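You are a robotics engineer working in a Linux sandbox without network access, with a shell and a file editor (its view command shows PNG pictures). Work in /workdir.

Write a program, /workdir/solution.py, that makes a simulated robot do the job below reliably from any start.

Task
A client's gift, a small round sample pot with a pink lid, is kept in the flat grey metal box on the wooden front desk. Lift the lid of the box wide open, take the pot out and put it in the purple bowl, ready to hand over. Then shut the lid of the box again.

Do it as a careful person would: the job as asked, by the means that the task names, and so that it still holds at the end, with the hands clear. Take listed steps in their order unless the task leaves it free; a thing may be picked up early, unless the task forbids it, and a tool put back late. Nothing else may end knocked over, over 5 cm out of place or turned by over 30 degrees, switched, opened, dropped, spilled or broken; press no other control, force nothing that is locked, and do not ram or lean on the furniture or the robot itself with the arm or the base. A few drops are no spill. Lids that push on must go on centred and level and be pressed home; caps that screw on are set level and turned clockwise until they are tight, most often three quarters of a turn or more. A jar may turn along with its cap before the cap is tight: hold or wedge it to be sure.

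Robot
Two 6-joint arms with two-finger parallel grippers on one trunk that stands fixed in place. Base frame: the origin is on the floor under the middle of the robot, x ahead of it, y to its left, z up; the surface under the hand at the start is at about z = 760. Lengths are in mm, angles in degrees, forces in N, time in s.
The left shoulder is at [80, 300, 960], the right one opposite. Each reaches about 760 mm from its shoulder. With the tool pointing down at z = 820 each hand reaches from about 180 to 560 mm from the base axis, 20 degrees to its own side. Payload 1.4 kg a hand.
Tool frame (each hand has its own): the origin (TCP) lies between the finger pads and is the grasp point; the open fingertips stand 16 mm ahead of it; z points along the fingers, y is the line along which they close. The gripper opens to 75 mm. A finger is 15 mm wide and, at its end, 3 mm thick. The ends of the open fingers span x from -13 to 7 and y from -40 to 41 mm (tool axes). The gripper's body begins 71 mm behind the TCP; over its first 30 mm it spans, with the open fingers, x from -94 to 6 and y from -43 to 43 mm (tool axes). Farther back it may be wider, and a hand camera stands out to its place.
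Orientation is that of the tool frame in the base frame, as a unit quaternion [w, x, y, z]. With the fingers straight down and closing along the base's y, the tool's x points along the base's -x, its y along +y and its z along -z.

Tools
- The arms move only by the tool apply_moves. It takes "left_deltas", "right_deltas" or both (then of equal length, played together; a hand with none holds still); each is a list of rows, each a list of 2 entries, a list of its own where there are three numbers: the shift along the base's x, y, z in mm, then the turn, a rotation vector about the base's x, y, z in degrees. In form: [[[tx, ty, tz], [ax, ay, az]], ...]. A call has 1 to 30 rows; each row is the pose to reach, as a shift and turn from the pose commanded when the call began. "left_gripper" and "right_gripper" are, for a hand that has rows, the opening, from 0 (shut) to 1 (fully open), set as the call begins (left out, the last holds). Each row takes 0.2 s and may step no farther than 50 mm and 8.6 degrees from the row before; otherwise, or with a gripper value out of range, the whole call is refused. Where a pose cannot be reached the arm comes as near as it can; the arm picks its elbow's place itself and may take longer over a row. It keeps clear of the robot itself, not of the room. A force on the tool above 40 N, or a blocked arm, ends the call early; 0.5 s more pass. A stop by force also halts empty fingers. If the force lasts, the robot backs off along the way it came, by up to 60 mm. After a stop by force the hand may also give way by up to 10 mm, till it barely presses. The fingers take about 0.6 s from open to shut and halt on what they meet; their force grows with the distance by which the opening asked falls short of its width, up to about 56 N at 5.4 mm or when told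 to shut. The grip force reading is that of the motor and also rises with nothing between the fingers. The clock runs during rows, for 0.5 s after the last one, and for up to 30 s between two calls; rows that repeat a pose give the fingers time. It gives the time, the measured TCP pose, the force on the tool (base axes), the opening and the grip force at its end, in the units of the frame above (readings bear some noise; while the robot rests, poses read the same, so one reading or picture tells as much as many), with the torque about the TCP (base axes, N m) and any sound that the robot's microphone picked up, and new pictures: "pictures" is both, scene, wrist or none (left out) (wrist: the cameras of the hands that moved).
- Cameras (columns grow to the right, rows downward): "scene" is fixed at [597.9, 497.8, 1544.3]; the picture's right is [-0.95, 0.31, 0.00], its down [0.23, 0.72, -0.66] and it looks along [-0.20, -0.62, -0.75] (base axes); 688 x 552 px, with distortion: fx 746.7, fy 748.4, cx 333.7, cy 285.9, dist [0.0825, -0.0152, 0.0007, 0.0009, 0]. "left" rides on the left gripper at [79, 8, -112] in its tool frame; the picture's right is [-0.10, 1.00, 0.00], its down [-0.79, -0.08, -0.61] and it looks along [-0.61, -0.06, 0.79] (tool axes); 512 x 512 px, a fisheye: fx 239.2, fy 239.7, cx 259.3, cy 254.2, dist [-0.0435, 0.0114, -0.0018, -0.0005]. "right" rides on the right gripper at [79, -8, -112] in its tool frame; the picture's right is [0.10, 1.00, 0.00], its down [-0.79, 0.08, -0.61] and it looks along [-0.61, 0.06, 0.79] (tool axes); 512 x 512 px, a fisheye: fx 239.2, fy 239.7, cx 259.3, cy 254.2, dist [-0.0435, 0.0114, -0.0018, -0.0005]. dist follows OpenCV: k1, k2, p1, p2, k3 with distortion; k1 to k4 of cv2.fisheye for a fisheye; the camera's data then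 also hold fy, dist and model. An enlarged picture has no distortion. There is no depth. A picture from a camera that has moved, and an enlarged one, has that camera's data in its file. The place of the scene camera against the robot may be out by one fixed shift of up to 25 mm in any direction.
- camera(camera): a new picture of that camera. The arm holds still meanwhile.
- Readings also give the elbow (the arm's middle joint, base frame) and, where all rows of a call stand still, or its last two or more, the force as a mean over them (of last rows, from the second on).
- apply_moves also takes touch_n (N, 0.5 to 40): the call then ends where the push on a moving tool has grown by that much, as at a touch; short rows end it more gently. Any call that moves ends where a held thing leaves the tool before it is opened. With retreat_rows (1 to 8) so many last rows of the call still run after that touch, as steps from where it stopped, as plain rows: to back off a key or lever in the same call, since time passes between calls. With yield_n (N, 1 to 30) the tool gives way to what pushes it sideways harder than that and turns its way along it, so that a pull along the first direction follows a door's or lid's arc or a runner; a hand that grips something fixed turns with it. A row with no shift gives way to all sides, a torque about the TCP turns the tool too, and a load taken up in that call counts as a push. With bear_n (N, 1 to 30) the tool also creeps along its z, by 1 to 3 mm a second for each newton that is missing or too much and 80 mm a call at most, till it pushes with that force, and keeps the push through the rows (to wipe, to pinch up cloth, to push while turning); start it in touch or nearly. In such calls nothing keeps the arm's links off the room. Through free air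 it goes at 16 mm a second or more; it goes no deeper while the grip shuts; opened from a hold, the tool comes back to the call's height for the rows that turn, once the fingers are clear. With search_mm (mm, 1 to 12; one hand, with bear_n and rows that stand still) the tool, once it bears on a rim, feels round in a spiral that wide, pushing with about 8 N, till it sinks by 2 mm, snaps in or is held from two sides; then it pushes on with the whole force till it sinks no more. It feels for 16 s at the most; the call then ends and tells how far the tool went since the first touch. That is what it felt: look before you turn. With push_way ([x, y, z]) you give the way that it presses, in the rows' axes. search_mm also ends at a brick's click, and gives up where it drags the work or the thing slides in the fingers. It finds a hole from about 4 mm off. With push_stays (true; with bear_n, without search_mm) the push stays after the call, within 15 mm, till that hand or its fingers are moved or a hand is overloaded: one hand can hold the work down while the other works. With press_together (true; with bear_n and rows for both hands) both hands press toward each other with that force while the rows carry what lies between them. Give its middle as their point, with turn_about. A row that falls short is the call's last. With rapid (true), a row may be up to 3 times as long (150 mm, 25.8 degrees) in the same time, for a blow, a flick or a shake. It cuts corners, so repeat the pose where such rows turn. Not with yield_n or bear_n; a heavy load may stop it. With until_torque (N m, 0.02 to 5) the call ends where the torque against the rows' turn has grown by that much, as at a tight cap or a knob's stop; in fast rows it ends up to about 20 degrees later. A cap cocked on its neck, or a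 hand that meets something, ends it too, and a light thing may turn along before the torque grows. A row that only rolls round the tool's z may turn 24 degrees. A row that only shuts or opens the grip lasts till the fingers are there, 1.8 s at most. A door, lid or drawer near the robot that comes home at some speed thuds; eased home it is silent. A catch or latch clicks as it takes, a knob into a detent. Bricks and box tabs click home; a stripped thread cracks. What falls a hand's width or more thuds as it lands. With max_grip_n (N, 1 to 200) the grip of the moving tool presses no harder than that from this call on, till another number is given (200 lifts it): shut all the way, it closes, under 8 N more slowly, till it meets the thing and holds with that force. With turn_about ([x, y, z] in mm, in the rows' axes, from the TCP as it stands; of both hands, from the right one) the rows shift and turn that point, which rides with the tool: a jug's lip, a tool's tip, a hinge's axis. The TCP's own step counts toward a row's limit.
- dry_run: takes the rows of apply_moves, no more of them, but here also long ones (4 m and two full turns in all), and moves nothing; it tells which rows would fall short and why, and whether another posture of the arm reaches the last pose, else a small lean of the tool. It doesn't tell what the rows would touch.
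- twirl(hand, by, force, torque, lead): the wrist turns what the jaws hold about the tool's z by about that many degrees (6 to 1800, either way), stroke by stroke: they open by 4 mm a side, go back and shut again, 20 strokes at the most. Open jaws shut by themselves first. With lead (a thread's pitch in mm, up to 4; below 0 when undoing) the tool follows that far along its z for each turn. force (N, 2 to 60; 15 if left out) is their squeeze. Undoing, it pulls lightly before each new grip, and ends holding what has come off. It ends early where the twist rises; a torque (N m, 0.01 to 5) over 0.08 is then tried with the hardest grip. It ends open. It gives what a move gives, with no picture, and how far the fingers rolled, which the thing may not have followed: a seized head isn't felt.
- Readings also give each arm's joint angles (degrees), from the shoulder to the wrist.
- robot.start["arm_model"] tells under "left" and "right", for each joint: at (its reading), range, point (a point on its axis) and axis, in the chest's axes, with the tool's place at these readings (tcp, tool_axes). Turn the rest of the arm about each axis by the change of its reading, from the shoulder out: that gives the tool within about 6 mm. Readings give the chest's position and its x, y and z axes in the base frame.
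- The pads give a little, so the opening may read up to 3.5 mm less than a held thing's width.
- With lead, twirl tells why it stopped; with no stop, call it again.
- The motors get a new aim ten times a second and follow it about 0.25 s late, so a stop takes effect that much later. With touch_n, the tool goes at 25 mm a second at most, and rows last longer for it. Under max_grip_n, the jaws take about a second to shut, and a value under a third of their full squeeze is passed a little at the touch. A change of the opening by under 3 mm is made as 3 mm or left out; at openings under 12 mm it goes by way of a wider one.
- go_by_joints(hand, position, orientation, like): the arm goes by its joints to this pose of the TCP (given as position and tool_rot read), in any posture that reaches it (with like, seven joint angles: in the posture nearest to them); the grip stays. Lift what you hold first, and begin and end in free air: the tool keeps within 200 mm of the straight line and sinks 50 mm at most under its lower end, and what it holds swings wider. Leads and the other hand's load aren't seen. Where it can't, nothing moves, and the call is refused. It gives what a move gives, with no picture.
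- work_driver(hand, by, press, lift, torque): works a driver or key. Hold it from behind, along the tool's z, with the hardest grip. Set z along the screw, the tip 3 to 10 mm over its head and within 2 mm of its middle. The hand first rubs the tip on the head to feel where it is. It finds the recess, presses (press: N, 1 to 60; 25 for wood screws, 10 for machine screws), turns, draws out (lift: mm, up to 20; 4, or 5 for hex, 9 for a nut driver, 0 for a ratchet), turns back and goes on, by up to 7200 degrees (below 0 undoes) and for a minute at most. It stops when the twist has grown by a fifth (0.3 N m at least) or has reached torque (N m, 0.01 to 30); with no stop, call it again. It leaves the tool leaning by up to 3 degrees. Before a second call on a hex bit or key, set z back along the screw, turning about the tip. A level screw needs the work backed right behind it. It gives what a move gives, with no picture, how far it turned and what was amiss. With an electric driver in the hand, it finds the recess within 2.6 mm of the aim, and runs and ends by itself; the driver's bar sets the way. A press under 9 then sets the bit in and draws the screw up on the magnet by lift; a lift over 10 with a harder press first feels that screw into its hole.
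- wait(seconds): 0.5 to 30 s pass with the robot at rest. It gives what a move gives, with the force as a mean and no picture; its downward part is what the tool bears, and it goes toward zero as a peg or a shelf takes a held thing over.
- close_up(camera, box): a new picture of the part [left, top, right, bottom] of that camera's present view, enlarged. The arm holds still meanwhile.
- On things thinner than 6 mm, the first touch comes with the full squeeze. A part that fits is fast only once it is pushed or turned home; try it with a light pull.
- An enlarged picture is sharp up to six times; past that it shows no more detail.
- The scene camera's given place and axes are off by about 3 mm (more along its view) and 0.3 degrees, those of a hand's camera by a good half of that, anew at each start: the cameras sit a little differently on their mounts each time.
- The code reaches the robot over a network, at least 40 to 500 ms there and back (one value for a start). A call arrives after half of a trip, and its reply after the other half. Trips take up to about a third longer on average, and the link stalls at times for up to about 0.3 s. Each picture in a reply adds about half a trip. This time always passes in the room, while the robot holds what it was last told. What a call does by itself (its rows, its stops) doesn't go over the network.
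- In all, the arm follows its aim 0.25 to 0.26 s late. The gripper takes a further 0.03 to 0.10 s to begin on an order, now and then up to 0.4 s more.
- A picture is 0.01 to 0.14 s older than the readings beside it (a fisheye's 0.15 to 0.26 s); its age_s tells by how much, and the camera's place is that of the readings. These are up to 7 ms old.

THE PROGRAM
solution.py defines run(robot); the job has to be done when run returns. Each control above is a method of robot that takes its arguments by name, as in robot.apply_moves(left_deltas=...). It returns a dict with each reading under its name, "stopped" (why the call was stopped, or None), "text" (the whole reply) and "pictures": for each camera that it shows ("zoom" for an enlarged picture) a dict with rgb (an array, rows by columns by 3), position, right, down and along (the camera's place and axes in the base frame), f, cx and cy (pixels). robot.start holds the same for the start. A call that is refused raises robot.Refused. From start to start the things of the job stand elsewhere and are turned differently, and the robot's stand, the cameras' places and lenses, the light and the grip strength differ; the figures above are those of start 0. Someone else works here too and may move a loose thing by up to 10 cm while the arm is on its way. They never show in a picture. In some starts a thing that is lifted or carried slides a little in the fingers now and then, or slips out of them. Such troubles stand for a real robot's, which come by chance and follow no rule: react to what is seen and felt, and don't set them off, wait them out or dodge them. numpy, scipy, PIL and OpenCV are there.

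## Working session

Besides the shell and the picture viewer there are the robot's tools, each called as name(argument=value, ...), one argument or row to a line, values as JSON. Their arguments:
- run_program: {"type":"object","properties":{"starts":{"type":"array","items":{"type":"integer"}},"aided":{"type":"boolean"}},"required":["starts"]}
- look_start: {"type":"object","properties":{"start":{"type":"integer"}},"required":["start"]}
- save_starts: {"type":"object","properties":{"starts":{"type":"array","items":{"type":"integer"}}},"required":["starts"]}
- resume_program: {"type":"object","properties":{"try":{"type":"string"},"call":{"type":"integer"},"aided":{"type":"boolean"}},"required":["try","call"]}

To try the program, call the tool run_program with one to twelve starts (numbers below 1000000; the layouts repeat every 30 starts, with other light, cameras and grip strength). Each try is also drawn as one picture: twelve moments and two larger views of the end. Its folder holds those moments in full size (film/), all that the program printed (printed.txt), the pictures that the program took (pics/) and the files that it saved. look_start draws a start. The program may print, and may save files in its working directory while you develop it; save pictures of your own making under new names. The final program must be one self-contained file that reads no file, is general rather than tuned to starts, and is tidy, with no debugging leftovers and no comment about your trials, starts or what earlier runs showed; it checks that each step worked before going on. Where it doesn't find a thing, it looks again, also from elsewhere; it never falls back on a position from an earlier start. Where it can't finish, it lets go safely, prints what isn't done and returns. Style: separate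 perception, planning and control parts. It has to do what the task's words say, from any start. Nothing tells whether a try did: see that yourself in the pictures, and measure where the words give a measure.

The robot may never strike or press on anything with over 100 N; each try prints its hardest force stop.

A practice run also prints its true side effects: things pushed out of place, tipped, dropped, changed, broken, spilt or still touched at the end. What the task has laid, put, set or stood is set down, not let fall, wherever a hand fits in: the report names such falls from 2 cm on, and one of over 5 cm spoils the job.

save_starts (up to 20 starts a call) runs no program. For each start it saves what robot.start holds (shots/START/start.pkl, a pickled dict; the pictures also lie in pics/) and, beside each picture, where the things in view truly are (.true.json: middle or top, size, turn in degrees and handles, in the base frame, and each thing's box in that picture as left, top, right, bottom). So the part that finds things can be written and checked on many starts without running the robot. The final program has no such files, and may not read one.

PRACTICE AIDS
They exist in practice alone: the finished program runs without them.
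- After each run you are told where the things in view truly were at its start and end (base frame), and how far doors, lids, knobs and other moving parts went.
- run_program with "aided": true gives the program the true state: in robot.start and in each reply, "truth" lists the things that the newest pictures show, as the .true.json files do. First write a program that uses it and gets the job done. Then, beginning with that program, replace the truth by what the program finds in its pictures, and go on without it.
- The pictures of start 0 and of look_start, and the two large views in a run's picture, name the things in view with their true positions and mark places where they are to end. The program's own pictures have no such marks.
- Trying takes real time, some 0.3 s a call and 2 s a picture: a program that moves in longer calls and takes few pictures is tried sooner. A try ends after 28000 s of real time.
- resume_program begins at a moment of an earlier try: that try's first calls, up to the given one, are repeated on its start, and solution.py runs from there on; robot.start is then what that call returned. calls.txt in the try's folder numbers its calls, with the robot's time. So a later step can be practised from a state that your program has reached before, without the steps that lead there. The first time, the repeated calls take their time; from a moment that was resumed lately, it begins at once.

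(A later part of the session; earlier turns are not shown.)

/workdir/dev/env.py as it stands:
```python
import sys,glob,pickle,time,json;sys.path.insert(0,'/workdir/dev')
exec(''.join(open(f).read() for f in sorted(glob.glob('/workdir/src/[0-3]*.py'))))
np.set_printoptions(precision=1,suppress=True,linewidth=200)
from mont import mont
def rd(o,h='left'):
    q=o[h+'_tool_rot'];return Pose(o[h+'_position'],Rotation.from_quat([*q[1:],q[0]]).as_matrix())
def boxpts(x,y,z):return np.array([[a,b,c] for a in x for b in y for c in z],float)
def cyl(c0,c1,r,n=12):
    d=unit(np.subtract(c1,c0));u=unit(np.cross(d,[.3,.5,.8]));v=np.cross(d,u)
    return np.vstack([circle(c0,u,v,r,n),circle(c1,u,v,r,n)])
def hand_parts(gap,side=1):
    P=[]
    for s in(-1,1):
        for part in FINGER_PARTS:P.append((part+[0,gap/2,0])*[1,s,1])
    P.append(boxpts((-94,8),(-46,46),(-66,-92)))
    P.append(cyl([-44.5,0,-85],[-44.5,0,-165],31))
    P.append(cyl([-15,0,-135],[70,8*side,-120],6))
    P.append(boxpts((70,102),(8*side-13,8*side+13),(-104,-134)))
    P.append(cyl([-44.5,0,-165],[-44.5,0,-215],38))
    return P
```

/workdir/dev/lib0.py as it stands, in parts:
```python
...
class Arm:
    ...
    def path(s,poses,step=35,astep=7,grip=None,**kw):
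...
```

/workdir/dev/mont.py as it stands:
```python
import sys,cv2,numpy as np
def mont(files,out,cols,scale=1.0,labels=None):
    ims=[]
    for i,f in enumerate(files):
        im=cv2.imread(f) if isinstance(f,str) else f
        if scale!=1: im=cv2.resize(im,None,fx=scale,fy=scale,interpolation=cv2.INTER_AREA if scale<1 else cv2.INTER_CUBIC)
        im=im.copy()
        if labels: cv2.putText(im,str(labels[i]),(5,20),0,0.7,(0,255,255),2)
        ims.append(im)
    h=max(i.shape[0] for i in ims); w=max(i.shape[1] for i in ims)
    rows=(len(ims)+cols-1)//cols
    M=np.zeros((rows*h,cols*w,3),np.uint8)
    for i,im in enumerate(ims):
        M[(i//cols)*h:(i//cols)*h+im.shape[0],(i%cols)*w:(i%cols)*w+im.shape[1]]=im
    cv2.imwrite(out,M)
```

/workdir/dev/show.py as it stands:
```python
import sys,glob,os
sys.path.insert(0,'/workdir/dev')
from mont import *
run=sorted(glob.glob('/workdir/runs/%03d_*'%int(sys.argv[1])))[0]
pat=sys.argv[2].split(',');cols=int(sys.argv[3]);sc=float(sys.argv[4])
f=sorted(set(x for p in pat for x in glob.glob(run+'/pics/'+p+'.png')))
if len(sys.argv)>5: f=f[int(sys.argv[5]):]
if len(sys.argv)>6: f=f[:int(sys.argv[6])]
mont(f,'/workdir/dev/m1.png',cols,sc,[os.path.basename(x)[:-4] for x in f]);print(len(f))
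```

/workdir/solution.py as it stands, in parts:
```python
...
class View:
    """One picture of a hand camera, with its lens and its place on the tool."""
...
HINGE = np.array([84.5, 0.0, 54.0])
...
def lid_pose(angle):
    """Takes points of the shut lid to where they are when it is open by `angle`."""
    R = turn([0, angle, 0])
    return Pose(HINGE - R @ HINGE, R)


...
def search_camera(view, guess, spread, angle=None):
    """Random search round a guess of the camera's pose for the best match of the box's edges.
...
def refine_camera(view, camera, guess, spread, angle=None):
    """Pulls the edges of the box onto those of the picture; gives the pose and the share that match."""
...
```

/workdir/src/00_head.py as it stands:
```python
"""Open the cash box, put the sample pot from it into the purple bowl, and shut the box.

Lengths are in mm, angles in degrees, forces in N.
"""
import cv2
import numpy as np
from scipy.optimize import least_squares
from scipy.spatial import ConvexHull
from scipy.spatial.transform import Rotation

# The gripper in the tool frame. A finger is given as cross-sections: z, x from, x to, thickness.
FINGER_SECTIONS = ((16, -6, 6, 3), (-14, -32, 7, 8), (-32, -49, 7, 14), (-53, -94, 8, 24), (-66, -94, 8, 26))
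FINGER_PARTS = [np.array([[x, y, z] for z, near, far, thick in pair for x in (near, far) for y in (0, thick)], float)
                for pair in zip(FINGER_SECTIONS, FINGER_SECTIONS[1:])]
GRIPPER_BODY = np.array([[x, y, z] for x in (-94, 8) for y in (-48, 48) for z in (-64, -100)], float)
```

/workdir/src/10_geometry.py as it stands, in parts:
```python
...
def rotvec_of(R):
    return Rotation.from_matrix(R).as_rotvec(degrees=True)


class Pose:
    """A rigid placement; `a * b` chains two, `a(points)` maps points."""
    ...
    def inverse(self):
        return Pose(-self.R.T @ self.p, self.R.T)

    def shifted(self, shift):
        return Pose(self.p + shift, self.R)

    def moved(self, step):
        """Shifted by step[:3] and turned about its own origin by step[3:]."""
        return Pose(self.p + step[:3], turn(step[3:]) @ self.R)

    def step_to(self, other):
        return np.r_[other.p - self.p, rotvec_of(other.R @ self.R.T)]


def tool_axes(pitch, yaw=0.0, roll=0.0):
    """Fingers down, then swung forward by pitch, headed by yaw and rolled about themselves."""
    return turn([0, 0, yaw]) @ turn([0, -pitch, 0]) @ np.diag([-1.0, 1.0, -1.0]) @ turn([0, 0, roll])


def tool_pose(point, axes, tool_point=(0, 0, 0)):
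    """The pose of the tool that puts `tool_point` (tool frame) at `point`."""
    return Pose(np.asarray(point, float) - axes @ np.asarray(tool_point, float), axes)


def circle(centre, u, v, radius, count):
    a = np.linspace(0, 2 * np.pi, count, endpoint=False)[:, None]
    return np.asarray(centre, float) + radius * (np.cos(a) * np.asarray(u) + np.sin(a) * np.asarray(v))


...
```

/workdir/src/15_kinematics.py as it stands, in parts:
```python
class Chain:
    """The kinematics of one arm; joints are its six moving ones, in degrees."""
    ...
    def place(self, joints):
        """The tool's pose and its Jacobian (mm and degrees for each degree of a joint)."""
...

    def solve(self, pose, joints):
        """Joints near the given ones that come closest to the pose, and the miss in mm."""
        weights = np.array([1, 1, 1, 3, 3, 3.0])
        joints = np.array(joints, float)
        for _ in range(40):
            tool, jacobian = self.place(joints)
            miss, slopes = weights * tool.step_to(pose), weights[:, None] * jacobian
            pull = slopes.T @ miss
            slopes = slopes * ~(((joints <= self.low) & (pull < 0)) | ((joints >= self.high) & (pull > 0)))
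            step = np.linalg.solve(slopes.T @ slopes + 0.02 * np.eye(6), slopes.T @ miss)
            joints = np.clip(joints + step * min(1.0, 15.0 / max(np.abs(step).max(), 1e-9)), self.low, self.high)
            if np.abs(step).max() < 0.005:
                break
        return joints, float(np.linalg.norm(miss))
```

```bash
cd /workdir && mkdir -p old && cp -r src old/src_v1 && cat > src/40_survey.py <<'E'


# ----------------------------------------------------------------------------
# Perception: where the box and the hands truly are
# ----------------------------------------------------------------------------

class Survey:
    """A Kalman filter over the box's pose and the errors of both arms' readings.

    An arm's error is one offset for each joint, and a rest that holds only near the last look."""

    OFFSET_SPREAD = np.array([0.8, 1.2, 1.2, 2.0, 2.0, 2.5])
    REST_SPREAD = np.array([4.0, 4.0, 4.0, 0.9, 0.9, 0.9])
    LOOK_SPREAD = np.array([0.7, 0.7, 0.7, 0.25, 0.25, 0.25])
    REST_RANGE = 350.0

    def __init__(self, chains):
        self.chains = chains
        self.box = Pose()
        self.offsets = {hand: slice(6 + 12 * i, 12 + 12 * i) for i, hand in enumerate(chains)}
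        self.rests = {hand: slice(12 + 12 * i, 18 + 12 * i) for i, hand in enumerate(chains)}
        self.last_look = {hand: chain.tool for hand, chain in chains.items()}
        self.errors = np.zeros(6 + 12 * len(chains))
        self.cov = np.diag(np.r_[np.zeros(6), np.tile(np.r_[self.OFFSET_SPREAD, self.REST_SPREAD], len(chains))] ** 2)

    def place_box(self, box, shift, yaw):
        """Starts afresh with the box within about `shift` and `yaw` of a pose."""
        self.box = box
        self.cov[:6] = self.cov[:, :6] = 0
        self.cov[:6, :6] = np.diag(np.array([shift, shift, 2.0, 0.1, 0.1, yaw]) ** 2)

    def doubt_box(self, shift, yaw):
        """Allows for the box having slid on the desk."""
        self.cov[:6, :6] += np.diag(np.array([shift, shift, 0, 0, 0, yaw]) ** 2)

    def _kept(self, hand, pose):
        step = self.last_look[hand].step_to(pose) * [1, 1, 1, 3, 3, 3]
        return np.exp(-np.linalg.norm(step) / self.REST_RANGE)

    def tool(self, hand, joints):
        """The best guess of the tool's true pose at these joint readings."""
        pose = self.chains[hand].pose(joints + self.errors[self.offsets[hand]])
        return pose.moved(self._kept(hand, pose) * self.errors[self.rests[hand]])

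    def joints(self, hand, pose, near):
        """The joint readings at which the tool truly has this pose, and the miss in mm."""
        rest = self._kept(hand, pose) * self.errors[self.rests[hand]]
        return self.chains[hand].solve(pose.moved(-rest), near, self.errors[self.offsets[hand]])

    def expect(self, hand, joints, mount):
        """The camera's expected pose in the box frame, and how it changes with the state."""
        rests = self.rests[hand]
        pose, jacobian = self.chains[hand].place(joints + self.errors[self.offsets[hand]])
        kept = self._kept(hand, pose)
        self.last_look[hand] = pose
        self.errors[rests] *= kept
        self.cov[rests] *= kept
        self.cov[:, rests] *= kept
        self.cov[rests, rests] += np.diag((1 - kept ** 2) * self.REST_SPREAD ** 2)
        camera = pose.moved(self.errors[rests]) * mount
        slopes = np.zeros((6, len(self.errors)))
        slopes[:, :6] = -lever(camera.p - self.box.p)
        slopes[:, rests] = lever(camera.p - pose.p)
        slopes[:, self.offsets[hand]] = slopes[:, rests] @ jacobian
        return self.box.inverse() * camera, np.kron(np.eye(2), self.box.R.T) @ slopes

    def spread(self, slopes):
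        """The covariance of what `expect` gave."""
        return slopes @ self.cov @ slopes.T + np.diag(self.LOOK_SPREAD ** 2)

    def learn(self, slopes, step, left_over):
        """Takes in that the camera was `step` from where expected, with covariance `left_over`."""
        spread = self.spread(slopes)
        gain = self.cov @ slopes.T @ np.linalg.inv(spread)
        self.errors += gain @ step
        self.cov -= gain @ (spread - left_over) @ gain.T
        self.box = self.box.moved(self.errors[:6])
        self.errors[:6] = 0
E
python3 - <<'E'
p='/workdir/src/10_geometry.py';s=open(p).read()
s=s.replace('''def circle(''','''def lever(arm):
    """Takes a small step (shift, turn) of a body at one point to its step at a point `arm` from there."""
    matrix = np.eye(6)
    matrix[:3, 3:] = np.radians(np.cross(np.eye(3), arm)).T
    return matrix


def circle(''',1)
open(p,'w').write(s)
p='/workdir/src/15_kinematics.py';s=open(p).read()
old=s[s.index('    def solve('):]
new='''    def solve(self, pose, near, offsets=0.0):
        """Readings near the given ones at which the tool comes closest to the pose, and the miss in mm.

        The joints truly stand `offsets` from their readings."""
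        found = self._descend(pose, np.array(near, float), offsets)
        if found[1] > 1.0:
            fresh = np.r_[near[0], 50, 70, 0, 90, near[5]]
            return min(found, self._descend(pose, fresh, offsets), key=lambda x: x[1])
        return found

    def _descend(self, pose, joints, offsets):
        weights = np.array([1, 1, 1, 3, 3, 3.0])
        for _ in range(40):
            tool, jacobian = self.place(joints + offsets)
            miss, slopes = weights * tool.step_to(pose), weights[:, None] * jacobian
            pull = slopes.T @ miss
            slopes = slopes * ~(((joints <= self.low) & (pull < 0)) | ((joints >= self.high) & (pull > 0)))
            step = np.linalg.solve(slopes.T @ slopes + 0.02 * np.eye(6), slopes.T @ miss)
            joints = np.clip(joints + step * min(1.0, 15.0 / max(np.abs(step).max(), 1e-9)), self.low, self.high)
            if np.abs(step).max() < 0.005:
                break
        return joints, float(np.linalg.norm(miss))
'''
s=s.replace(old,new);open(p,'w').write(s)
E
cat > src/60_arm.py <<'E'


# ----------------------------------------------------------------------------
# Control: one arm
# ----------------------------------------------------------------------------

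class Arm:
    """Moves one hand to true poses, making up for the give and the friction of its joints."""

    STIFFNESS = np.array([80, 80, 80, 10, 10, 10.0])          # N m for each radian
    FRICTION = np.array([0.15, 0.4, 0.3, 0.3, 0.2, 0.2])      # degrees by which a joint trails

    def __init__(self, robot, hand, survey):
        self.robot, self.hand, self.survey = robot, hand, survey
        self.chain = survey.chains[hand]
        self._take(robot.start)
        self.command = self.read
        self.aim = self.joints
        self.trim = np.zeros(6)

    def _take(self, reply):
        w, x, y, z = reply[self.hand + "_tool_rot"]
        self.read = Pose(reply[self.hand + "_position"], Rotation.from_quat([x, y, z, w]).as_matrix())
        self.joints, _ = self.chain.solve(self.read, np.array(reply[self.hand + "_joint angles"])[self.chain.used])
        self.gap = reply[self.hand + "_finger_gap"]
        self.reply = reply

    @property
    def pose(self):
        return self.survey.tool(self.hand, self.joints)

    def reaches(self, pose, margin=3.0):
        joints, miss = self.survey.joints(self.hand, pose, self.joints)
        return miss < 1.0 and np.all(joints > self.chain.low + margin) and np.all(joints < self.chain.high - margin)

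    def _give(self, joints, force, at):
        """How far the joints yield when the tool pushes with `force` at its point `at`."""
        tool, jacobian = self.chain.place(joints)
        torques = np.degrees(jacobian[:3].T @ force) + jacobian[3:].T @ np.cross(tool.R @ at, force)
        return np.degrees(torques / 1000 / self.STIFFNESS)

    def move(self, poses, force=None, at=(0, 0, 0), gap=None, pace=35.0, **options):
        """Goes through the poses, `pace` mm a row, pushing with `force`; gives why it was stopped, or None."""
        commands, before = [], self.joints
        for pose in poses:
            self.aim, _ = self.survey.joints(self.hand, pose, before)
            if force is None:
                extra = self.FRICTION * np.clip((self.aim - before) / 0.2, -1, 1)
            else:
                extra = self._give(self.aim, np.asarray(force, float), np.asarray(at, float))
            commands.append(self.chain.pose(np.clip(self.aim + self.trim + extra, self.chain.low, self.chain.high)))
            before = self.aim
        if gap is not None:
            options[self.hand + "_gripper"] = float(np.clip(gap / FULL_GAP, 0, 1))
        return self._send(commands, pace, options)

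    def _send(self, commands, pace, options):
        rows, last = [], self.command
        for command in commands:
            step = last.step_to(command)
            count = int(max(np.linalg.norm(step[:3]), 5 * np.linalg.norm(step[3:])) / pace) + 1
            rows += [last.moved(step * (i + 1) / count) for i in range(count)]
            last = command
        for first in range(0, len(rows), 30):
            batch = rows[first:first + 30]
            deltas = [self.command.step_to(row).reshape(2, 3).tolist() for row in batch]
            self._take(self.robot.apply_moves(**{self.hand + "_deltas": deltas}, **options))
            self.command = self.read if self.reply["stopped"] else batch[-1]
            if self.reply["stopped"]:
                break
        return self.reply["stopped"]

    def correct(self, share=0.7):
        """Learns from how far the last move fell short."""
        self.trim = np.clip(self.trim + share * np.clip(self.aim - self.joints, -1.5, 1.5), -3, 3)

    def settle(self, pose, tolerance, tries=4, **options):
        """Goes to a pose, and closes in till the fingertips are within the tolerance."""
        for _ in range(tries):
            stopped = self.move([pose], **options)
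            if stopped:
                return False
            if np.linalg.norm(self.pose(FINGERTIP) - pose(FINGERTIP)) < tolerance:
                return True
            self.correct()
        return False

    def look(self):
        """A picture from the hand's camera, once the arm is at rest."""
        self._take(self.robot.wait(seconds=0.5))
        picture = self.robot.camera(camera=self.hand)["pictures"][self.hand]
        return View(picture, self.read, self.gap)
E
python3 - <<'E'
p='/workdir/src/00_head.py';s=open(p).read()
s=s.replace('''# The gripper in the tool frame. A finger''','''FULL_GAP = 75.0
FINGERTIP = np.array([0.0, 0.0, 16.0])
# The gripper in the tool frame. A finger''')
open(p,'w').write(s)
E
cat > dev/lib2.py <<'E'


import pickle
np.set_printoptions(precision=1,suppress=True,linewidth=200)
LOG=[]
class Spy:
    def __init__(s,robot):s.r=robot;s.start=robot.start;s.last=robot.start;s.Refused=robot.Refused;s.n=0;s.tag=''
    def __getattr__(s,k):
        f=getattr(s.r,k)
        def g(**a):
            o=f(**a);s.n+=1
            s.last=dict(s.last,**o);s.last['call']=(s.n,k,{x:y for x,y in a.items() if 'deltas' not in x});s.last['tag']=s.tag
            LOG.append(s.last)
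            if o.get('stopped'):print('   STOP',s.n,o['stopped'])
            for l in o['text'].split('\n'):
                if 'thud' in l or 'click' in l or 'sound' in l:print('   SOUND',s.n,l[:150])
            return o
        return g
def truth(o,name):
    for x in o.get('truth',[]):
        if x['name']==name:return x
def lidinfo(robot,A,tag):
    t=truth(robot.last,'cash box lid')
    if t:print('  ',robot.n,tag,'LID',t['now'],t['pivot'],t['handles'][0],'gap',A.gap,'F',robot.last[A.hand+'_wrist_force'])
    return t
def locate(arm,survey,angle=None):
    v=arm.look();g,H=survey.expect(arm.hand,arm.joints,v.mount);S=np.linalg.cholesky(survey.spread(H))
    c,q,cov=refine_camera(v,search_camera(v,g,S,angle),g,S,angle)
    step=g.step_to(c);t=(g*v.mount.inverse()).step_to(c*v.mount.inverse())
    print('   locate',arm.robot.n,arm.hand,'tool step',t,'maha %.1f'%np.linalg.norm(np.linalg.solve(S,step)),'q %.2f'%q,'box',survey.box.p,rotvec_of(survey.box.R))
    survey.learn(H,step,cov)
TAB=np.array([-87.5,0,60.5]);PIN=np.array([0,0,12.5])
def hold(Rr,S):
    R=tool_axes(42,90,90);tip=np.array([0,3,16])
    def at(y,z):return S.box*tool_pose([-60,y,z],R,tip)
    Rr.move([Pose([400,-280,980],tool_axes(10,20)),at(-165,150)],gap=0)
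    Rr.settle(at(-150,100),3,2);locate(Rr,S)
    Rr.settle(at(-137,72),2,3);locate(Rr,S)
    Rr.settle(at(-126,65),1,5)
    out=[]
    for D in (0,4,9,14,20):
        Rr.move([at(-124.5,58)]*2,force=[0,3+.1*D,-D],at=tip,pace=8)
        P=(S.box.inverse()*Rr.pose)(tip);out.append(P[1:])
        if P[2]<40:break
    print('   hold',np.array(out).T)
    return at
def pinch_tab(L,S,y,pitch):
    grasp=tool_pose(TAB+[0,y,0],tool_axes(pitch,0,90),PIN)
    L.move([S.box*grasp.shifted([-35,0,72])],gap=52)
    L.settle(S.box*grasp.shifted([-25,0,-4]),3,2);locate(L,S)
    L.settle(S.box*grasp.shifted([-12,0,0]),1.5,4);locate(L,S)
    L.settle(S.box*grasp.shifted([-9,0,0]),1,4,gap=19)
    for dx in (-4,0,1):
        L.move([S.box*grasp.shifted([dx,0,0])]);L.correct(.4)
    L.move([S.box*grasp.shifted([1,0,0])]*3,gap=0)
    print('   tool in box',grasp.step_to(S.box.inverse()*L.pose),L.gap)
def setup(robot):
    robot=Spy(robot)
    S=Survey({h:Chain(robot.start,h) for h in('left','right')})
    return robot,S,Arm(robot,'left',S),Arm(robot,'right',S)
def save():pickle.dump(LOG,open('log.pkl','wb'))
E
cat > dev/e14.py <<'E'
def blob(phi):
    pts=np.array([[-92,57],[-92,64.5],[-83,53.5],[-80.5,53.5],[-81,76.4],[-76,80],[-70,82]])-TAB[[0,2]]
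    c,s=np.cos(np.radians(phi)),np.sin(np.radians(phi));n=-pts[:,0]*s+pts[:,1]*c
    return n.min(),n.max()
def deep(theta,pitch,y,s=22,n=None):
    R=tool_axes(pitch,0,90);lo,hi=blob(theta-90+pitch)
    if n is None:n=(lo+hi)/2
    up=R[:,1]*np.sign(R[2,1])
    return Pose(lid_pose(theta)(TAB+[0,y,0])+n*up+(s-16)*R[:,2],R)
def run(robot):
    robot,S,L,Rr=setup(robot)
    try:
        lid=truth(robot.start,'cash box lid');S.place_box(Pose(np.array(lid['pivot'])-HINGE),5,1)
        L.move([Pose([380,300,1000],tool_axes(0)),Pose([400,110,1040],tool_axes(20))]);locate(L,S)
        L.move([S.box*tool_pose([-160,60,200],tool_axes(35))]);locate(L,S)
        at=hold(Rr,S);y=-10
        pinch_tab(L,S,y,67)
        held=L.pose;L.trim=L.trim*0
        for f in (4,6,8,10,12,14,16,18,20,22,25):
            L.move([held]*2,force=[-0.3*f,0,f],at=PIN,pace=8)
            up=L.pose(PIN)[2]-held(PIN)[2];print('   f',f,'up %.1f'%up,L.gap)
            if up>8 or L.gap<3:break
        for th in (12,18,24):
            L.move([S.box*tool_pose(lid_pose(th)(TAB+[0,y,0]),tool_axes(67,0,90),PIN)],pace=12);L.correct()
        L.look();lidinfo(robot,L,'pinched')
        Rr.move([at(-128,60)],pace=12);Rr.move([at(-130,76)],pace=12);Rr.settle(at(-110,72),2,3,pace=12)
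        L.move([L.pose]*3,gap=40);L.move([L.pose]*3,gap=70);L.look();lidinfo(robot,L,'propped')
        L.settle(S.box*deep(18,68,y),2,3,pace=10);L.look();lidinfo(robot,L,'deep')
        L.move([S.box*deep(20,68,y)]*6,gap=0,max_grip_n=8);L.look();lidinfo(robot,L,'gripped')
        for th,p in ((26,70),(32,70)):
            L.move([S.box*deep(th,p,y)],pace=12);L.correct()
        Rr.move([at(-150,95),S.box*tool_pose([-100,-220,200],tool_axes(30,60,45))])
        for th,p in ((40,72),(48,72),(56,72),(64,70),(72,68),(80,66),(88,63),(96,60),(103,58)):
            L.move([S.box*deep(th,p,y)],pace=12,pictures='wrist');L.correct();t=lidinfo(robot,L,th)
        L.move([L.pose]*3,gap=30);L.look();lidinfo(robot,L,'let go')
        P=L.pose;L.move([P.shifted(-45*P.R[:,2])],pace=12);L.look();lidinfo(robot,L,'back')
        L.move([S.box*tool_pose([-20,20,230],tool_axes(35,0,0))],gap=75);L.look()
        L.move([S.box*tool_pose([-30,20,130],tool_axes(25,0,0))]);L.look()
        robot.close_up(camera='left',box=[170,220,350,400])
        L.move([S.box*tool_pose([-80,120,260],tool_axes(25,0,0)),Pose([380,330,1000],tool_axes(0))])
        for z in (200,130,90):
            Rr.move([S.box*tool_pose([-30,10,z],tool_axes(50,42,0))],gap=60);Rr.look()
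        robot.close_up(camera='right',box=[170,220,350,400])
    finally:save()
E
cat > dev/mk.sh <<'E'
#!/bin/bash
cd /workdir; cat src/[0-6]*.py dev/lib2.py dev/$1.py > solution.py; python3 -m py_compile solution.py && echo ok
E
sed -i 's/\[0-3\]/[0-6]/' dev/env.py; dev/mk.sh e14
```

```text
ok
```

run_program(
  starts=[0],
  aided=true,
)

```text
start 0: the program ran to its end; ended at 104 s after 98 calls; force stops 0; side effects: cash box lid is still touched; picture: runs/017_start0/film.png
truly, at the start (base frame, mm): cash box lid middle [578.0, 121.0, 836.0], turned to -0.0 degrees (shut 0.0, open 105.0); mask bowl middle [464.0, -100.0, 788.0], turned -77.0 degrees; gift card middle [470.0, -310.0, 760.0], turned -100.0 degrees; body tape measure middle [466.0, 350.0, 768.0], turned -180.0 degrees; tube of hand cream middle [570.0, 350.0, 825.0], turned -100.0 degrees; cash box middle [580.0, 121.0, 786.0], turned -90.0 degrees; receipt printer feed button middle [699.0, -325.0, 891.0], slid to -0.0 (shut 0.0, open 2.0); dust cloth middle [512.0, 548.0, 763.0], its own corners [[422.0, 660.0, 763.0], [399.0, 464.0, 764.0], [596.0, 440.0, 764.0], [619.0, 636.0, 764.0]], 100% lying open; card reader middle [584.0, 88.0, 804.0], turned 180.0 degrees; front desk right top drawer middle [540.0, -450.0, 621.0], slid to 0.0 (shut 0.0, open 343.0); front desk left top drawer middle [540.0, 490.0, 621.0], slid to 0.0 (shut 0.0, open 343.0); receipt printer middle [770.0, -280.0, 824.0], turned -90.0 degrees; aroma diffuser power switch middle [675.0, -546.0, 786.0], turned to -7.0 degrees (shut -7.0, open 7.0); receipt printer paper lid middle [795.0, -280.0, 879.0], turned to -0.0 degrees (shut 0.0, open 95.0); aroma diffuser lid middle [753.0,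 -520.0, 879.0], turned to -0.0 degrees (shut 0.0, open 100.0); aroma diffuser middle [746.0, -520.0, 815.0], turned -90.0 degrees
truly, at the end (base frame, mm): cash box lid middle [600.0, 124.0, 836.0], turned to -0.0 degrees (shut 0.0, open 105.0); mask bowl middle [464.0, -100.0, 788.0], turned -77.0 degrees; cash box middle [602.0, 124.0, 786.0], turned -89.0 degrees; card reader middle [606.0, 92.0, 800.0], turned 180.0 degrees; tube of hand cream middle [570.0, 350.0, 825.0], turned -100.0 degrees; body tape measure middle [466.0, 350.0, 768.0], turned -180.0 degrees; tissue box middle [820.0, 320.0, 796.0], turned -88.0 degrees; dust cloth middle [512.0, 548.0, 763.0], its own corners [[422.0, 660.0, 763.0], [399.0, 464.0, 764.0], [596.0, 440.0, 764.0], [619.0, 636.0, 764.0]], 100% lying open; jar of sugar scrub middle [797.0, 186.0, 1185.0], turned -78.0 degrees; jar of clay mask middle [797.0, 97.0, 1185.0], turned -103.0 degrees; jar of sugar scrub middle [798.0, 267.0, 1185.0], turned -74.0 degrees; lid of the jar of sugar scrub middle [797.0, 186.0, 1208.0], turned -78.0 degrees; lid of the jar of clay mask middle [797.0, 97.0, 1208.0], turned -103.0 degrees; lid of the jar of sugar scrub middle [798.0, 267.0, 1208.0], turned -74.0 degrees
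truly, parts that move: cash box lid turns from 0 (shut) to 105 (open) degrees: -0 at the start, -0 to 39.8 on the way, -0 at the end; receipt printer feed button slides from 0 (shut) to 2 (open) mm: -0 at the start, -0 to -0 on the way, -0 at the end; front desk right top drawer slides from 0 (shut) to 343 (open) mm: 0 at the start, 0 to 0 on the way, 0 at the end; front desk left top drawer slides from 0 (shut) to 343 (open) mm: 0 at the start, 0 to 0 on the way, 0 at the end; aroma diffuser power switch turns from -7 (shut) to 7 (open) degrees: -7 at the start, -7 to -7 on the way, -7 at the end; receipt printer paper lid turns from 0 (shut) to 95 (open) degrees: -0 at the start, -0 to -0 on the way, -0 at the end; aroma diffuser lid turns from 0 (shut) to 100 (open) degrees: -0 at the start, -0 to -0 on the way, -0 at the end; card reader enter key slides from 0 (shut) to 2 (open) mm: -0 at the start, -0 to -0 on the way, -0 at the end
   locate 3 left tool step [ 2.9 -4.7  9.2 -1.5 -2.  -1. ] maha 1.1 q 0.72 box [581.5 121.  760. ] [0. 0. 0.]
   locate 6 left tool step [-6.2 -0.   0.3  0.5 -0.5 -0.1] maha 1.8 q 0.76 box [581.7 121.4 759.8] [0.  0.  0.1]
   locate 10 right tool step [ 0.2 -5.3 -0.3 -0.6 -3.8  3.3] maha 1.8 q 0.82 box [583.9 121.5 759.6] [-0.   0.  -0.4]
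   locate 15 right tool step [-0.4  1.5 -1.2  0.2  0.2  0.1] maha 1.0 q 0.83 box [584.9 122.6 759.7] [ 0.   0.  -0.5]
   hold [[-126.4 -126.7 -127.5 -127.8 -128.1]
 [  62.8   56.4   54.7   53.1   51.2]]
   locate 26 left tool step [-9.6  3.3  1.2 -0.   0.1  0.8] maha 2.1 q 0.78 box [584.8 122.5 759.7] [ 0.   0.  -0.5]
   locate 30 left tool step [ 0.3  0.5 -0.5 -0.  -0.1  0. ] maha 0.5 q 0.79 box [587.  121.8 759.1] [ 0.  -0.  -0.5]
   tool in box [ 0.2 -0.5  0.9  0.1 -0.1  0.5] 9.6
   f 4 up 1.0 9.6
   f 6 up 1.4 9.6
   f 8 up 1.8 9.4
   f 10 up 25.2 8.0
   47 pinched LID 20.2 [666.0, 121.0, 814.0] [506.0, 122.0, 880.0] gap 7.6 F [-6.0, 0.4, -2.3]
   54 propped LID 13.0 [666.0, 121.0, 814.0] [499.0, 122.0, 859.0] gap 69.6 F [-1.2, 0.3, -0.6]
   59 deep LID 6.3 [677.0, 124.0, 814.0] [505.0, 124.0, 839.0] gap 70.0 F [-10.4, 1.1, 2.5]
   62 gripped LID 11.0 [682.0, 124.0, 814.0] [514.0, 124.0, 853.0] gap 32.6 F [-8.1, 0.2, -2.9]
   66 40 LID 39.8 [688.0, 124.0, 814.0] [559.0, 123.0, 930.0] gap 9.0 F [-2.8, -1.6, -1.0]
   STOP 67 stopped in row 2 (left hand): the held thing left the tool; the commanded pose is now the measured one
   SOUND 67 heard: click
   67 48 LID -0.0 [688.0, 124.0, 814.0] [515.0, 123.0, 820.0] gap 0.0 F [0.6, 0.1, 0.6]
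   68 56 LID -0.0 [688.0, 124.0, 814.0] [515.0, 123.0, 820.0] gap 0.0 F [-4.4, 2.8, -0.8]
   69 64 LID -0.0 [688.0, 124.0, 814.0] [515.0, 123.0, 820.0] gap 0.0 F [-6.6, 2.1, 0.1]
   70 72 LID -0.0 [688.0, 124.0, 814.0] [515.0, 123.0, 820.0] gap 0.0 F [-7.2, 3.3, 0.2]
   71 80 LID -0.0 [688.0, 124.0, 814.0] [515.0, 123.0, 820.0] gap 0.0 F [-7.4, 3.0, 0.1]
   72 88 LID -0.0 [688.0, 124.0, 814.0] [515.0, 123.0, 820.0] gap 0.0 F [-9.8, 4.7, -1.3]
   73 96 LID -0.0 [688.0, 124.0, 814.0] [515.0, 123.0, 820.0] gap 0.0 F [-13.8, 6.0, -2.1]
   74 103 LID -0.0 [688.0, 124.0, 814.0] [515.0, 123.0, 820.0] gap 0.0 F [-12.0, 5.0, -1.3]
   77 let go LID -0.0 [688.0, 124.0, 814.0] [515.0, 123.0, 820.0] gap 30.0 F [-2.6, 1.9, -0.3]
   80 back LID -0.0 [688.0, 124.0, 814.0] [515.0, 123.0, 820.0] gap 30.0 F [6.9, -1.9, 0.3]
```

```bash
cd /workdir && ls runs/017_start0/pics | grep png | tr '\n' ' '; sed -n 40,70p runs/017_start0/calls.txt | tr '\n' ';'; python3 dev/show.py 17 '*left' 3 0.85 4 6
```

```text
000_left.png 000_right.png 000_scene.png 003_left.png 007_left.png 012_right.png 018_right.png 031_left.png 036_left.png 056_left.png 064_left.png 070_left.png 073_left.png 078_left.png 079_left.png 081_left.png 082_left.png 083_left.png 084_left.png 085_left.png 087_left.png 088_left.png 091_left.png 095_left.png 099_left.png 102_left.png 103_zoom.png 108_right.png 112_right.png 115_right.png 116_zoom.png 40 44.5 s apply_moves;41 45.7 s apply_moves;42 46.9 s apply_moves;43 48.4 s apply_moves;44 49.4 s apply_moves;45 50.4 s apply_moves;46 51.5 s wait;47 51.5 s camera;48 54.2 s apply_moves;49 55.1 s apply_moves;50 56.5 s apply_moves;51 57.7 s apply_moves;52 58.9 s apply_moves;53 60.0 s wait;54 60.0 s camera;55 61.3 s apply_moves;56 62.0 s apply_moves;57 62.8 s apply_moves;58 63.9 s wait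;59 64.0 s camera;60 65.8 s apply_moves;61 66.9 s wait;62 67.0 s camera;63 68.1 s apply_moves;64 69.1 s apply_moves;65 71.0 s apply_moves;66 72.1 s apply_moves;67 73.6 s apply_moves;68 74.6 s apply_moves;69 75.6 s apply_moves;70 76.7 s apply_moves;6
```

View /workdir/dev/m1.png

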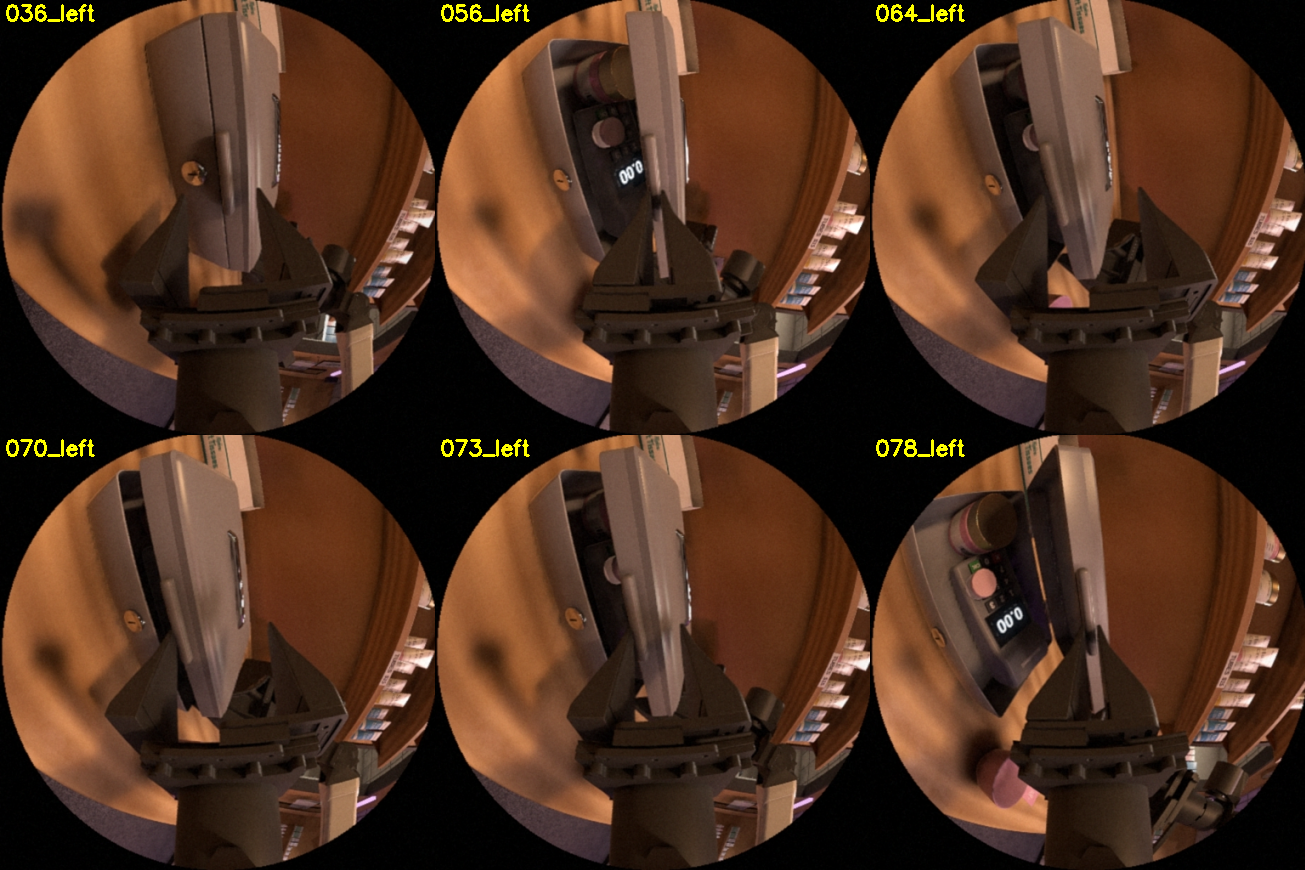

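```bash
cd /workdir && cat > dev/q.py <<'E'
from env import *
L=pickle.load(open('/workdir/runs/017_start0/log.pkl','rb'))
for o in L[17:68]:
    t=[x for x in o['truth'] if x['name']=='cash box lid']
    print(o['call'][:2],'R',rd(o,'right')([0,3,16])-[581.5,121,760],o['right_wrist_force'],'L',rd(o)([0,0,12.5])-[581.5,121,760],o['left_finger_gap'],t[0]['now'] if t else'',t[0]['pivot'][0] if t else'')
E
python3 dev/q.py; ls runs/017_start0/film; python3 - <<'E'
import sys,glob;sys.path.insert(0,'/workdir/dev')
from mont import *
f=sorted(glob.glob('/workdir/runs/017_start0/film/*'))
mont([cv2.imread(x)[200:552,100:500] for x in f[5:8]],'/workdir/dev/m1.png',3,1.2)
E
```

```text
(18, 'apply_moves') R [ -58.6 -122.    57.4] [-5.5, -5.7, 4.4] L [-155.5   63.1  178.1] 75.0 -0.0 666.0
(19, 'apply_moves') R [ -58.4 -122.8   55.7] [1.7, -5.1, 9.2] L [-155.5   63.2  178.1] 75.0 -0.0 666.0
(20, 'apply_moves') R [ -58.6 -123.1   54.1] [-3.1, -5.9, 13.3] L [-155.6   63.3  178.1] 75.0 -0.0 666.0
(21, 'apply_moves') R [ -58.8 -123.4   52.1] [-3.2, -7.2, 20.2] L [-155.6   63.3  178.1] 75.0 -0.0 666.0
(22, 'apply_moves') R [ -58.8 -123.3   52.1] [-2.5, -7.8, 20.2] L [-123.2   -1.2  120.4] 52.0 -0.0 666.0
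(23, 'apply_moves') R [ -58.8 -123.3   52.1] [-3.2, -7.5, 19.9] L [-117.5    1.7   45.4] 52.0 -0.0 666.0
(24, 'apply_moves') R [ -58.8 -123.3   52.1] [-2.6, -6.1, 19.4] L [-113.    -3.5   45.3] 52.0 -0.0 666.0
(25, 'wait') R [ -58.8 -123.2   52.1] [-2.6, -6.7, 19.9] L [-112.9   -3.5   45.4] 52.0 -0.0 666.0
(26, 'camera') R [ -58.8 -123.2   52.1] [-2.6, -6.7, 19.9] L [-112.9   -3.5   45.4] 52.0 -0.0 666.0
(27, 'apply_moves') R [ -58.9 -123.2   52.1] [-3.1, -6.3, 19.2] L [-89.2  -7.2  48. ] 52.0 -0.0 666.0
(28, 'apply_moves') R [ -58.9 -123.2   52.1] [-2.3, -6.3, 19.2] L [-90.5  -6.6  47.1] 52.0 -0.0 666.0
(29, 'wait') R [ -58.9 -123.2   52.1] [-3.0, -6.6, 19.7] L [-90.7  -7.   47.2] 52.0 -0.0 666.0
(30, 'camera') R [ -58.9 -123.2   52.1] [-3.0, -6.6, 19.7] L [-90.7  -7.   47.2] 52.0 -0.0 666.0
(31, 'apply_moves') R [ -58.9 -123.1   52.1] [-2.5, -8.1, 19.0] L [-88.3  -8.3  47.6] 19.0 -0.0 666.0
(32, 'apply_moves') R [ -58.9 -123.1   52.1] [-2.6, -7.3, 18.6] L [-88.4  -8.3  47.7] 19.0 -0.0 666.0
(33, 'apply_moves') R [ -58.9 -123.1   52.1] [-2.8, -6.5, 19.0] L [-89.1  -6.9  45.1] 19.0 -0.0 666.0
(34, 'apply_moves') R [ -58.9 -123.1   52.1] [-3.1, -4.7, 19.4] L [-89.   -6.7  45.4] 19.0 -0.0 666.0
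(35, 'apply_moves') R [ -58.9 -123.1   52.1] [-3.1, -6.9, 19.0] L [-83.1  -7.1  48.4] 19.0 -0.0 666.0
(36, 'apply_moves') R [ -58.9 -123.    52.1] [-2.8, -6.4, 18.7] L [-81.1  -6.6  46.2] 19.0 -0.0 666.0
(37, 'apply_moves') R [ -58.8 -123.    52. ] [-2.5, -5.7, 19.5] L [-81.1  -6.6  45.7] 18.8 -0.0 666.0
(38, 'apply_moves') R [ -58.8 -123.    52. ] [-2.0, -6.4, 19.4] L [-79.6  -7.   47.7] 9.6 -0.0 666.0
(39, 'apply_moves') R [ -58.9 -123.    52.1] [-2.5, -6.8, 18.9] L [-80.2  -8.3  48.7] 9.6 0.1 666.0
(40, 'apply_moves') R [ -58.9 -122.9   52.1] [-2.7, -7.6, 19.6] L [-80.4  -8.6  49.1] 9.6 0.1 666.0
(41, 'apply_moves') R [ -59.  -122.9   52.1] [-3.1, -5.9, 20.8] L [-80.5  -8.9  49.5] 9.4 0.2 666.0
(42, 'apply_moves') R [ -58.8 -122.9   52. ] [-2.1, -6.8, 19.0] L [-77.1  -7.7  73.1] 8.0 8.3 666.0
(43, 'apply_moves') R [ -59.  -122.8   52.1] [-1.8, -6.2, 19.6] L [-74.7  -7.   87.5] 8.0 13.3 666.0
(44, 'apply_moves') R [ -58.8 -122.8   52.1] [-2.2, -6.9, 19.4] L [-73.4  -6.3  92.8] 7.8 15.0 666.0
(45, 'apply_moves') R [ -58.8 -122.8   52.1] [-2.0, -6.0, 20.0] L [-68.2  -6.4 107.9] 7.6 20.2 666.0
(46, 'wait') R [ -58.8 -122.8   52.1] [-2.5, -7.1, 19.6] L [-68.2  -6.4 107.8] 7.6 20.2 666.0
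(47, 'camera') R [ -58.8 -122.8   52.1] [-2.5, -7.1, 19.6] L [-68.2  -6.4 107.8] 7.6 20.2 666.0
(48, 'apply_moves') R [ -58.1 -123.2   57.7] [-9.4, -1.9, -0.2] L [-68.2  -6.4 108.2] 7.6 20.3 666.0
(49, 'apply_moves') R [ -59.6 -124.9   68.6] [9.0, 1.9, -2.1] L [-68.1  -6.4 108.3] 7.6 20.3 666.0
(50, 'apply_moves') R [ -57.5 -106.8   72. ] [-14.1, -5.4, 1.2] L [-68.1  -6.4 108.3] 7.6 20.4 666.0
(51, 'apply_moves') R [ -59.2 -108.7   69.5] [-7.6, -3.5, -0.8] L [-67.4  -6.6 108.6] 39.6 15.5 666.0
(52, 'apply_moves') R [ -60.  -110.    66.8] [-6.6, -3.9, -1.2] L [-64.7  -5.  109.8] 69.6 13.1 666.0
(53, 'wait') R [ -60.1 -110.    66.7] [-6.3, -2.9, 0.2] L [-64.6  -5.  109.9] 69.6 13.0 666.0
(54, 'camera') R [ -60.1 -110.    66.7] [-6.3, -2.9, 0.2] L [-64.6  -5.  109.9] 69.6 13.0 666.0
(55, 'apply_moves') R [ -57.7 -113.    60.6] [7.0, 0.4, -1.6] L [-57.3  -6.8  93.4] 69.8 6.5 673.0
(56, 'apply_moves') R [ -56.1 -112.4   60.2] [0.7, -1.0, -0.4] L [-54.9  -5.7  93.2] 69.8 6.4 675.0
(57, 'apply_moves') R [ -55.3 -112.1   60.1] [-1.0, -1.5, 0.4] L [-53.8  -4.5  93.3] 69.8 6.3 677.0
(58, 'wait') R [ -55.2 -112.1   60.2] [-0.8, -2.1, -1.5] L [-53.8  -4.5  93.3] 70.0 6.3 677.0
(59, 'camera') R [ -55.2 -112.1   60.2] [-0.8, -2.1, -1.5] L [-53.8  -4.5  93.3] 70.0 6.3 677.0
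(60, 'apply_moves') R [ -55.7 -109.8   62.9] [-0.8, -1.3, 0.4] L [-52.8  -3.7  90.8] 47.8 8.8 680.0
(61, 'wait') R [ -57.2 -107.9   64.1] [-1.6, -1.3, -0.1] L [-52.7  -3.7  90.7] 32.6 11.0 682.0
(62, 'camera') R [ -57.2 -107.9   64.1] [-1.6, -1.3, -0.1] L [-52.7  -3.7  90.7] 32.6 11.0 682.0
(63, 'apply_moves') R [ -57.6 -107.4   64.3] [1.1, -0.7, -0.5] L [-40.1  -5.  115.2] 16.2 22.0 688.0
(64, 'apply_moves') R [ -57.4 -107.2   64.6] [0.1, -0.7, 0.2] L [-29.6  -7.  134.7] 8.6 30.6 688.0
(65, 'apply_moves') R [ -97.6 -202.   182.7] [1.3, -1.3, -0.6] L [-29.4  -6.9 134.9] 8.6 30.7 688.0
(66, 'apply_moves') R [ -97.5 -202.2  182.7] [4.5, 0.9, 1.0] L [-13.7  -7.1 156.9] 9.0 39.8 688.0
(67, 'apply_moves') R [ -97.2 -202.5  182.5] [0.4, 0.3, -0.6] L [  6.1  -9.  180.5] 0.0 -0.0 688.0
(68, 'apply_moves') R [ -97.2 -202.5  182.5] [0.5, -0.2, -0.3] L [ 22.1  -7.8 188.8] 0.0 -0.0 688.0
00_0s.png
01_11s.png
02_16s.png
03_28s.png
04_40s.png
05_51s.png
06_57s.png
07_68s.png
08_79s.png
09_90s.png
10_96s.png
11_104s.png
```

View /workdir/dev/m1.png

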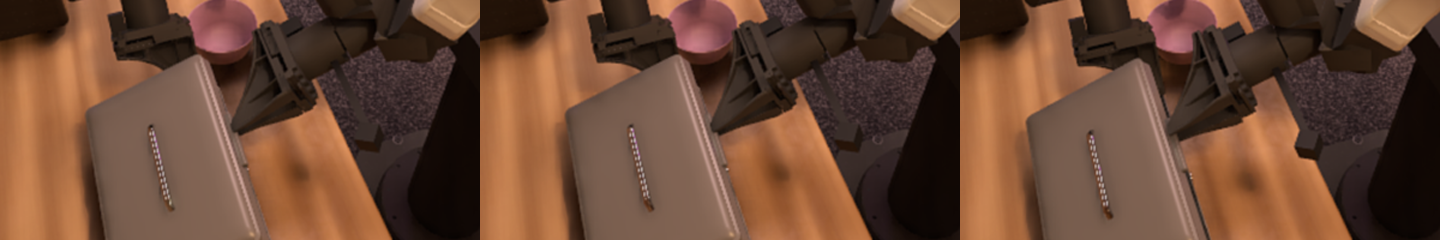

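```bash
cd /workdir && python3 - <<'E'
p='/workdir/src/60_arm.py';s=open(p).read()
s=s.replace('''            if force is None:
                extra = self.FRICTION * np.clip((self.aim - before) / 0.2, -1, 1)
            else:
                extra = self._give(self.aim, np.asarray(force, float), np.asarray(at, float))
''','''            extra = self._give(self.aim, np.asarray(force, float), np.asarray(at, float))
            if free:
                extra += self.FRICTION * np.clip((self.aim - before) / 0.2, -1, 1)
''').replace("force=None, at=(0, 0, 0), gap=None, pace=35.0,","force=(0, 0, 0), at=FINGERTIP, free=True, gap=None, pace=35.0,")
open(p,'w').write(s)
p='/workdir/dev/lib2.py';s=open(p).read()
s=s.replace("at=tip,pace=8)","at=tip,pace=8,free=False)")
open(p,'w').write(s)
p='/workdir/dev/e14.py';s=open(p).read()
s=s.replace("at=PIN,pace=8)","at=PIN,pace=8,free=False)")
a=s.index("        for th in (12,18,24):");b=s.index("        L.move([L.pose]*3,gap=30)")
s=s[:a]+'''        def lift(th):return lid_pose(th).R@[0,0,2.7*np.cos(np.radians(th+12))]
        for th in (12,18,24):
            L.move([S.box*tool_pose(lid_pose(th)(TAB+[0,y,0]),tool_axes(67,0,90),PIN)],force=lift(th),pace=12);L.correct()
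        L.look();lidinfo(robot,L,'pinched')
        Rr.move([at(-128,60)],pace=12);Rr.move([at(-130,76)],pace=12);Rr.move([at(-115,70)],pace=12);Rr.settle(at(-103,60),2,3,pace=12)
        lidinfo(robot,L,'prop in')
        Rr.move([at(-103,62)],force=[0,1,2.5])
        L.move([L.pose]*3,gap=40,force=lift(24)/2);lidinfo(robot,L,'gap 40')
        Rr.settle(at(-103,66),2,3,force=[0,2,3.5]);lidinfo(robot,L,'prop up')
        P=L.pose;L.move([P.shifted(-10*P.R[:,2])]*3,gap=75);lidinfo(robot,L,'off')
        print((S.box.inverse()*Rr.pose)([0,3,16]))
        Rr.settle(at(-103,66),2,3,force=[0,2,3.5]);L.look();lidinfo(robot,L,'propped')
        L.settle(S.box*deep(22,68,y,s=-5),3,3,pace=10);lidinfo(robot,L,'before')
        L.settle(S.box*deep(22,68,y),2,3,pace=10);L.look();lidinfo(robot,L,'deep')
        L.move([S.box*deep(24,68,y)]*4,gap=40,force=lift(24)/2);lidinfo(robot,L,'gap 40')
        L.move([S.box*deep(26,68,y)]*6,gap=0,max_grip_n=10,force=lift(24));L.look();lidinfo(robot,L,'gripped')
        for th,p in ((32,70),(38,72)):
            L.move([S.box*deep(th,p,y)],pace=12,force=lift(th));L.correct();lidinfo(robot,L,th)
        Rr.move([at(-103,66),at(-150,105),S.box*tool_pose([-100,-220,200],tool_axes(30,60,45))])
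        for th,p in ((48,72),(56,72),(64,70),(72,68),(80,66),(88,63),(96,60),(103,58)):
            L.move([S.box*deep(th,p,y)],pace=12,force=lift(th),pictures='wrist');L.correct();t=lidinfo(robot,L,th)
            if L.gap<3:return
'''+s[b:]
open(p,'w').write(s)
E
dev/mk.sh e14
```

```text
ok
```

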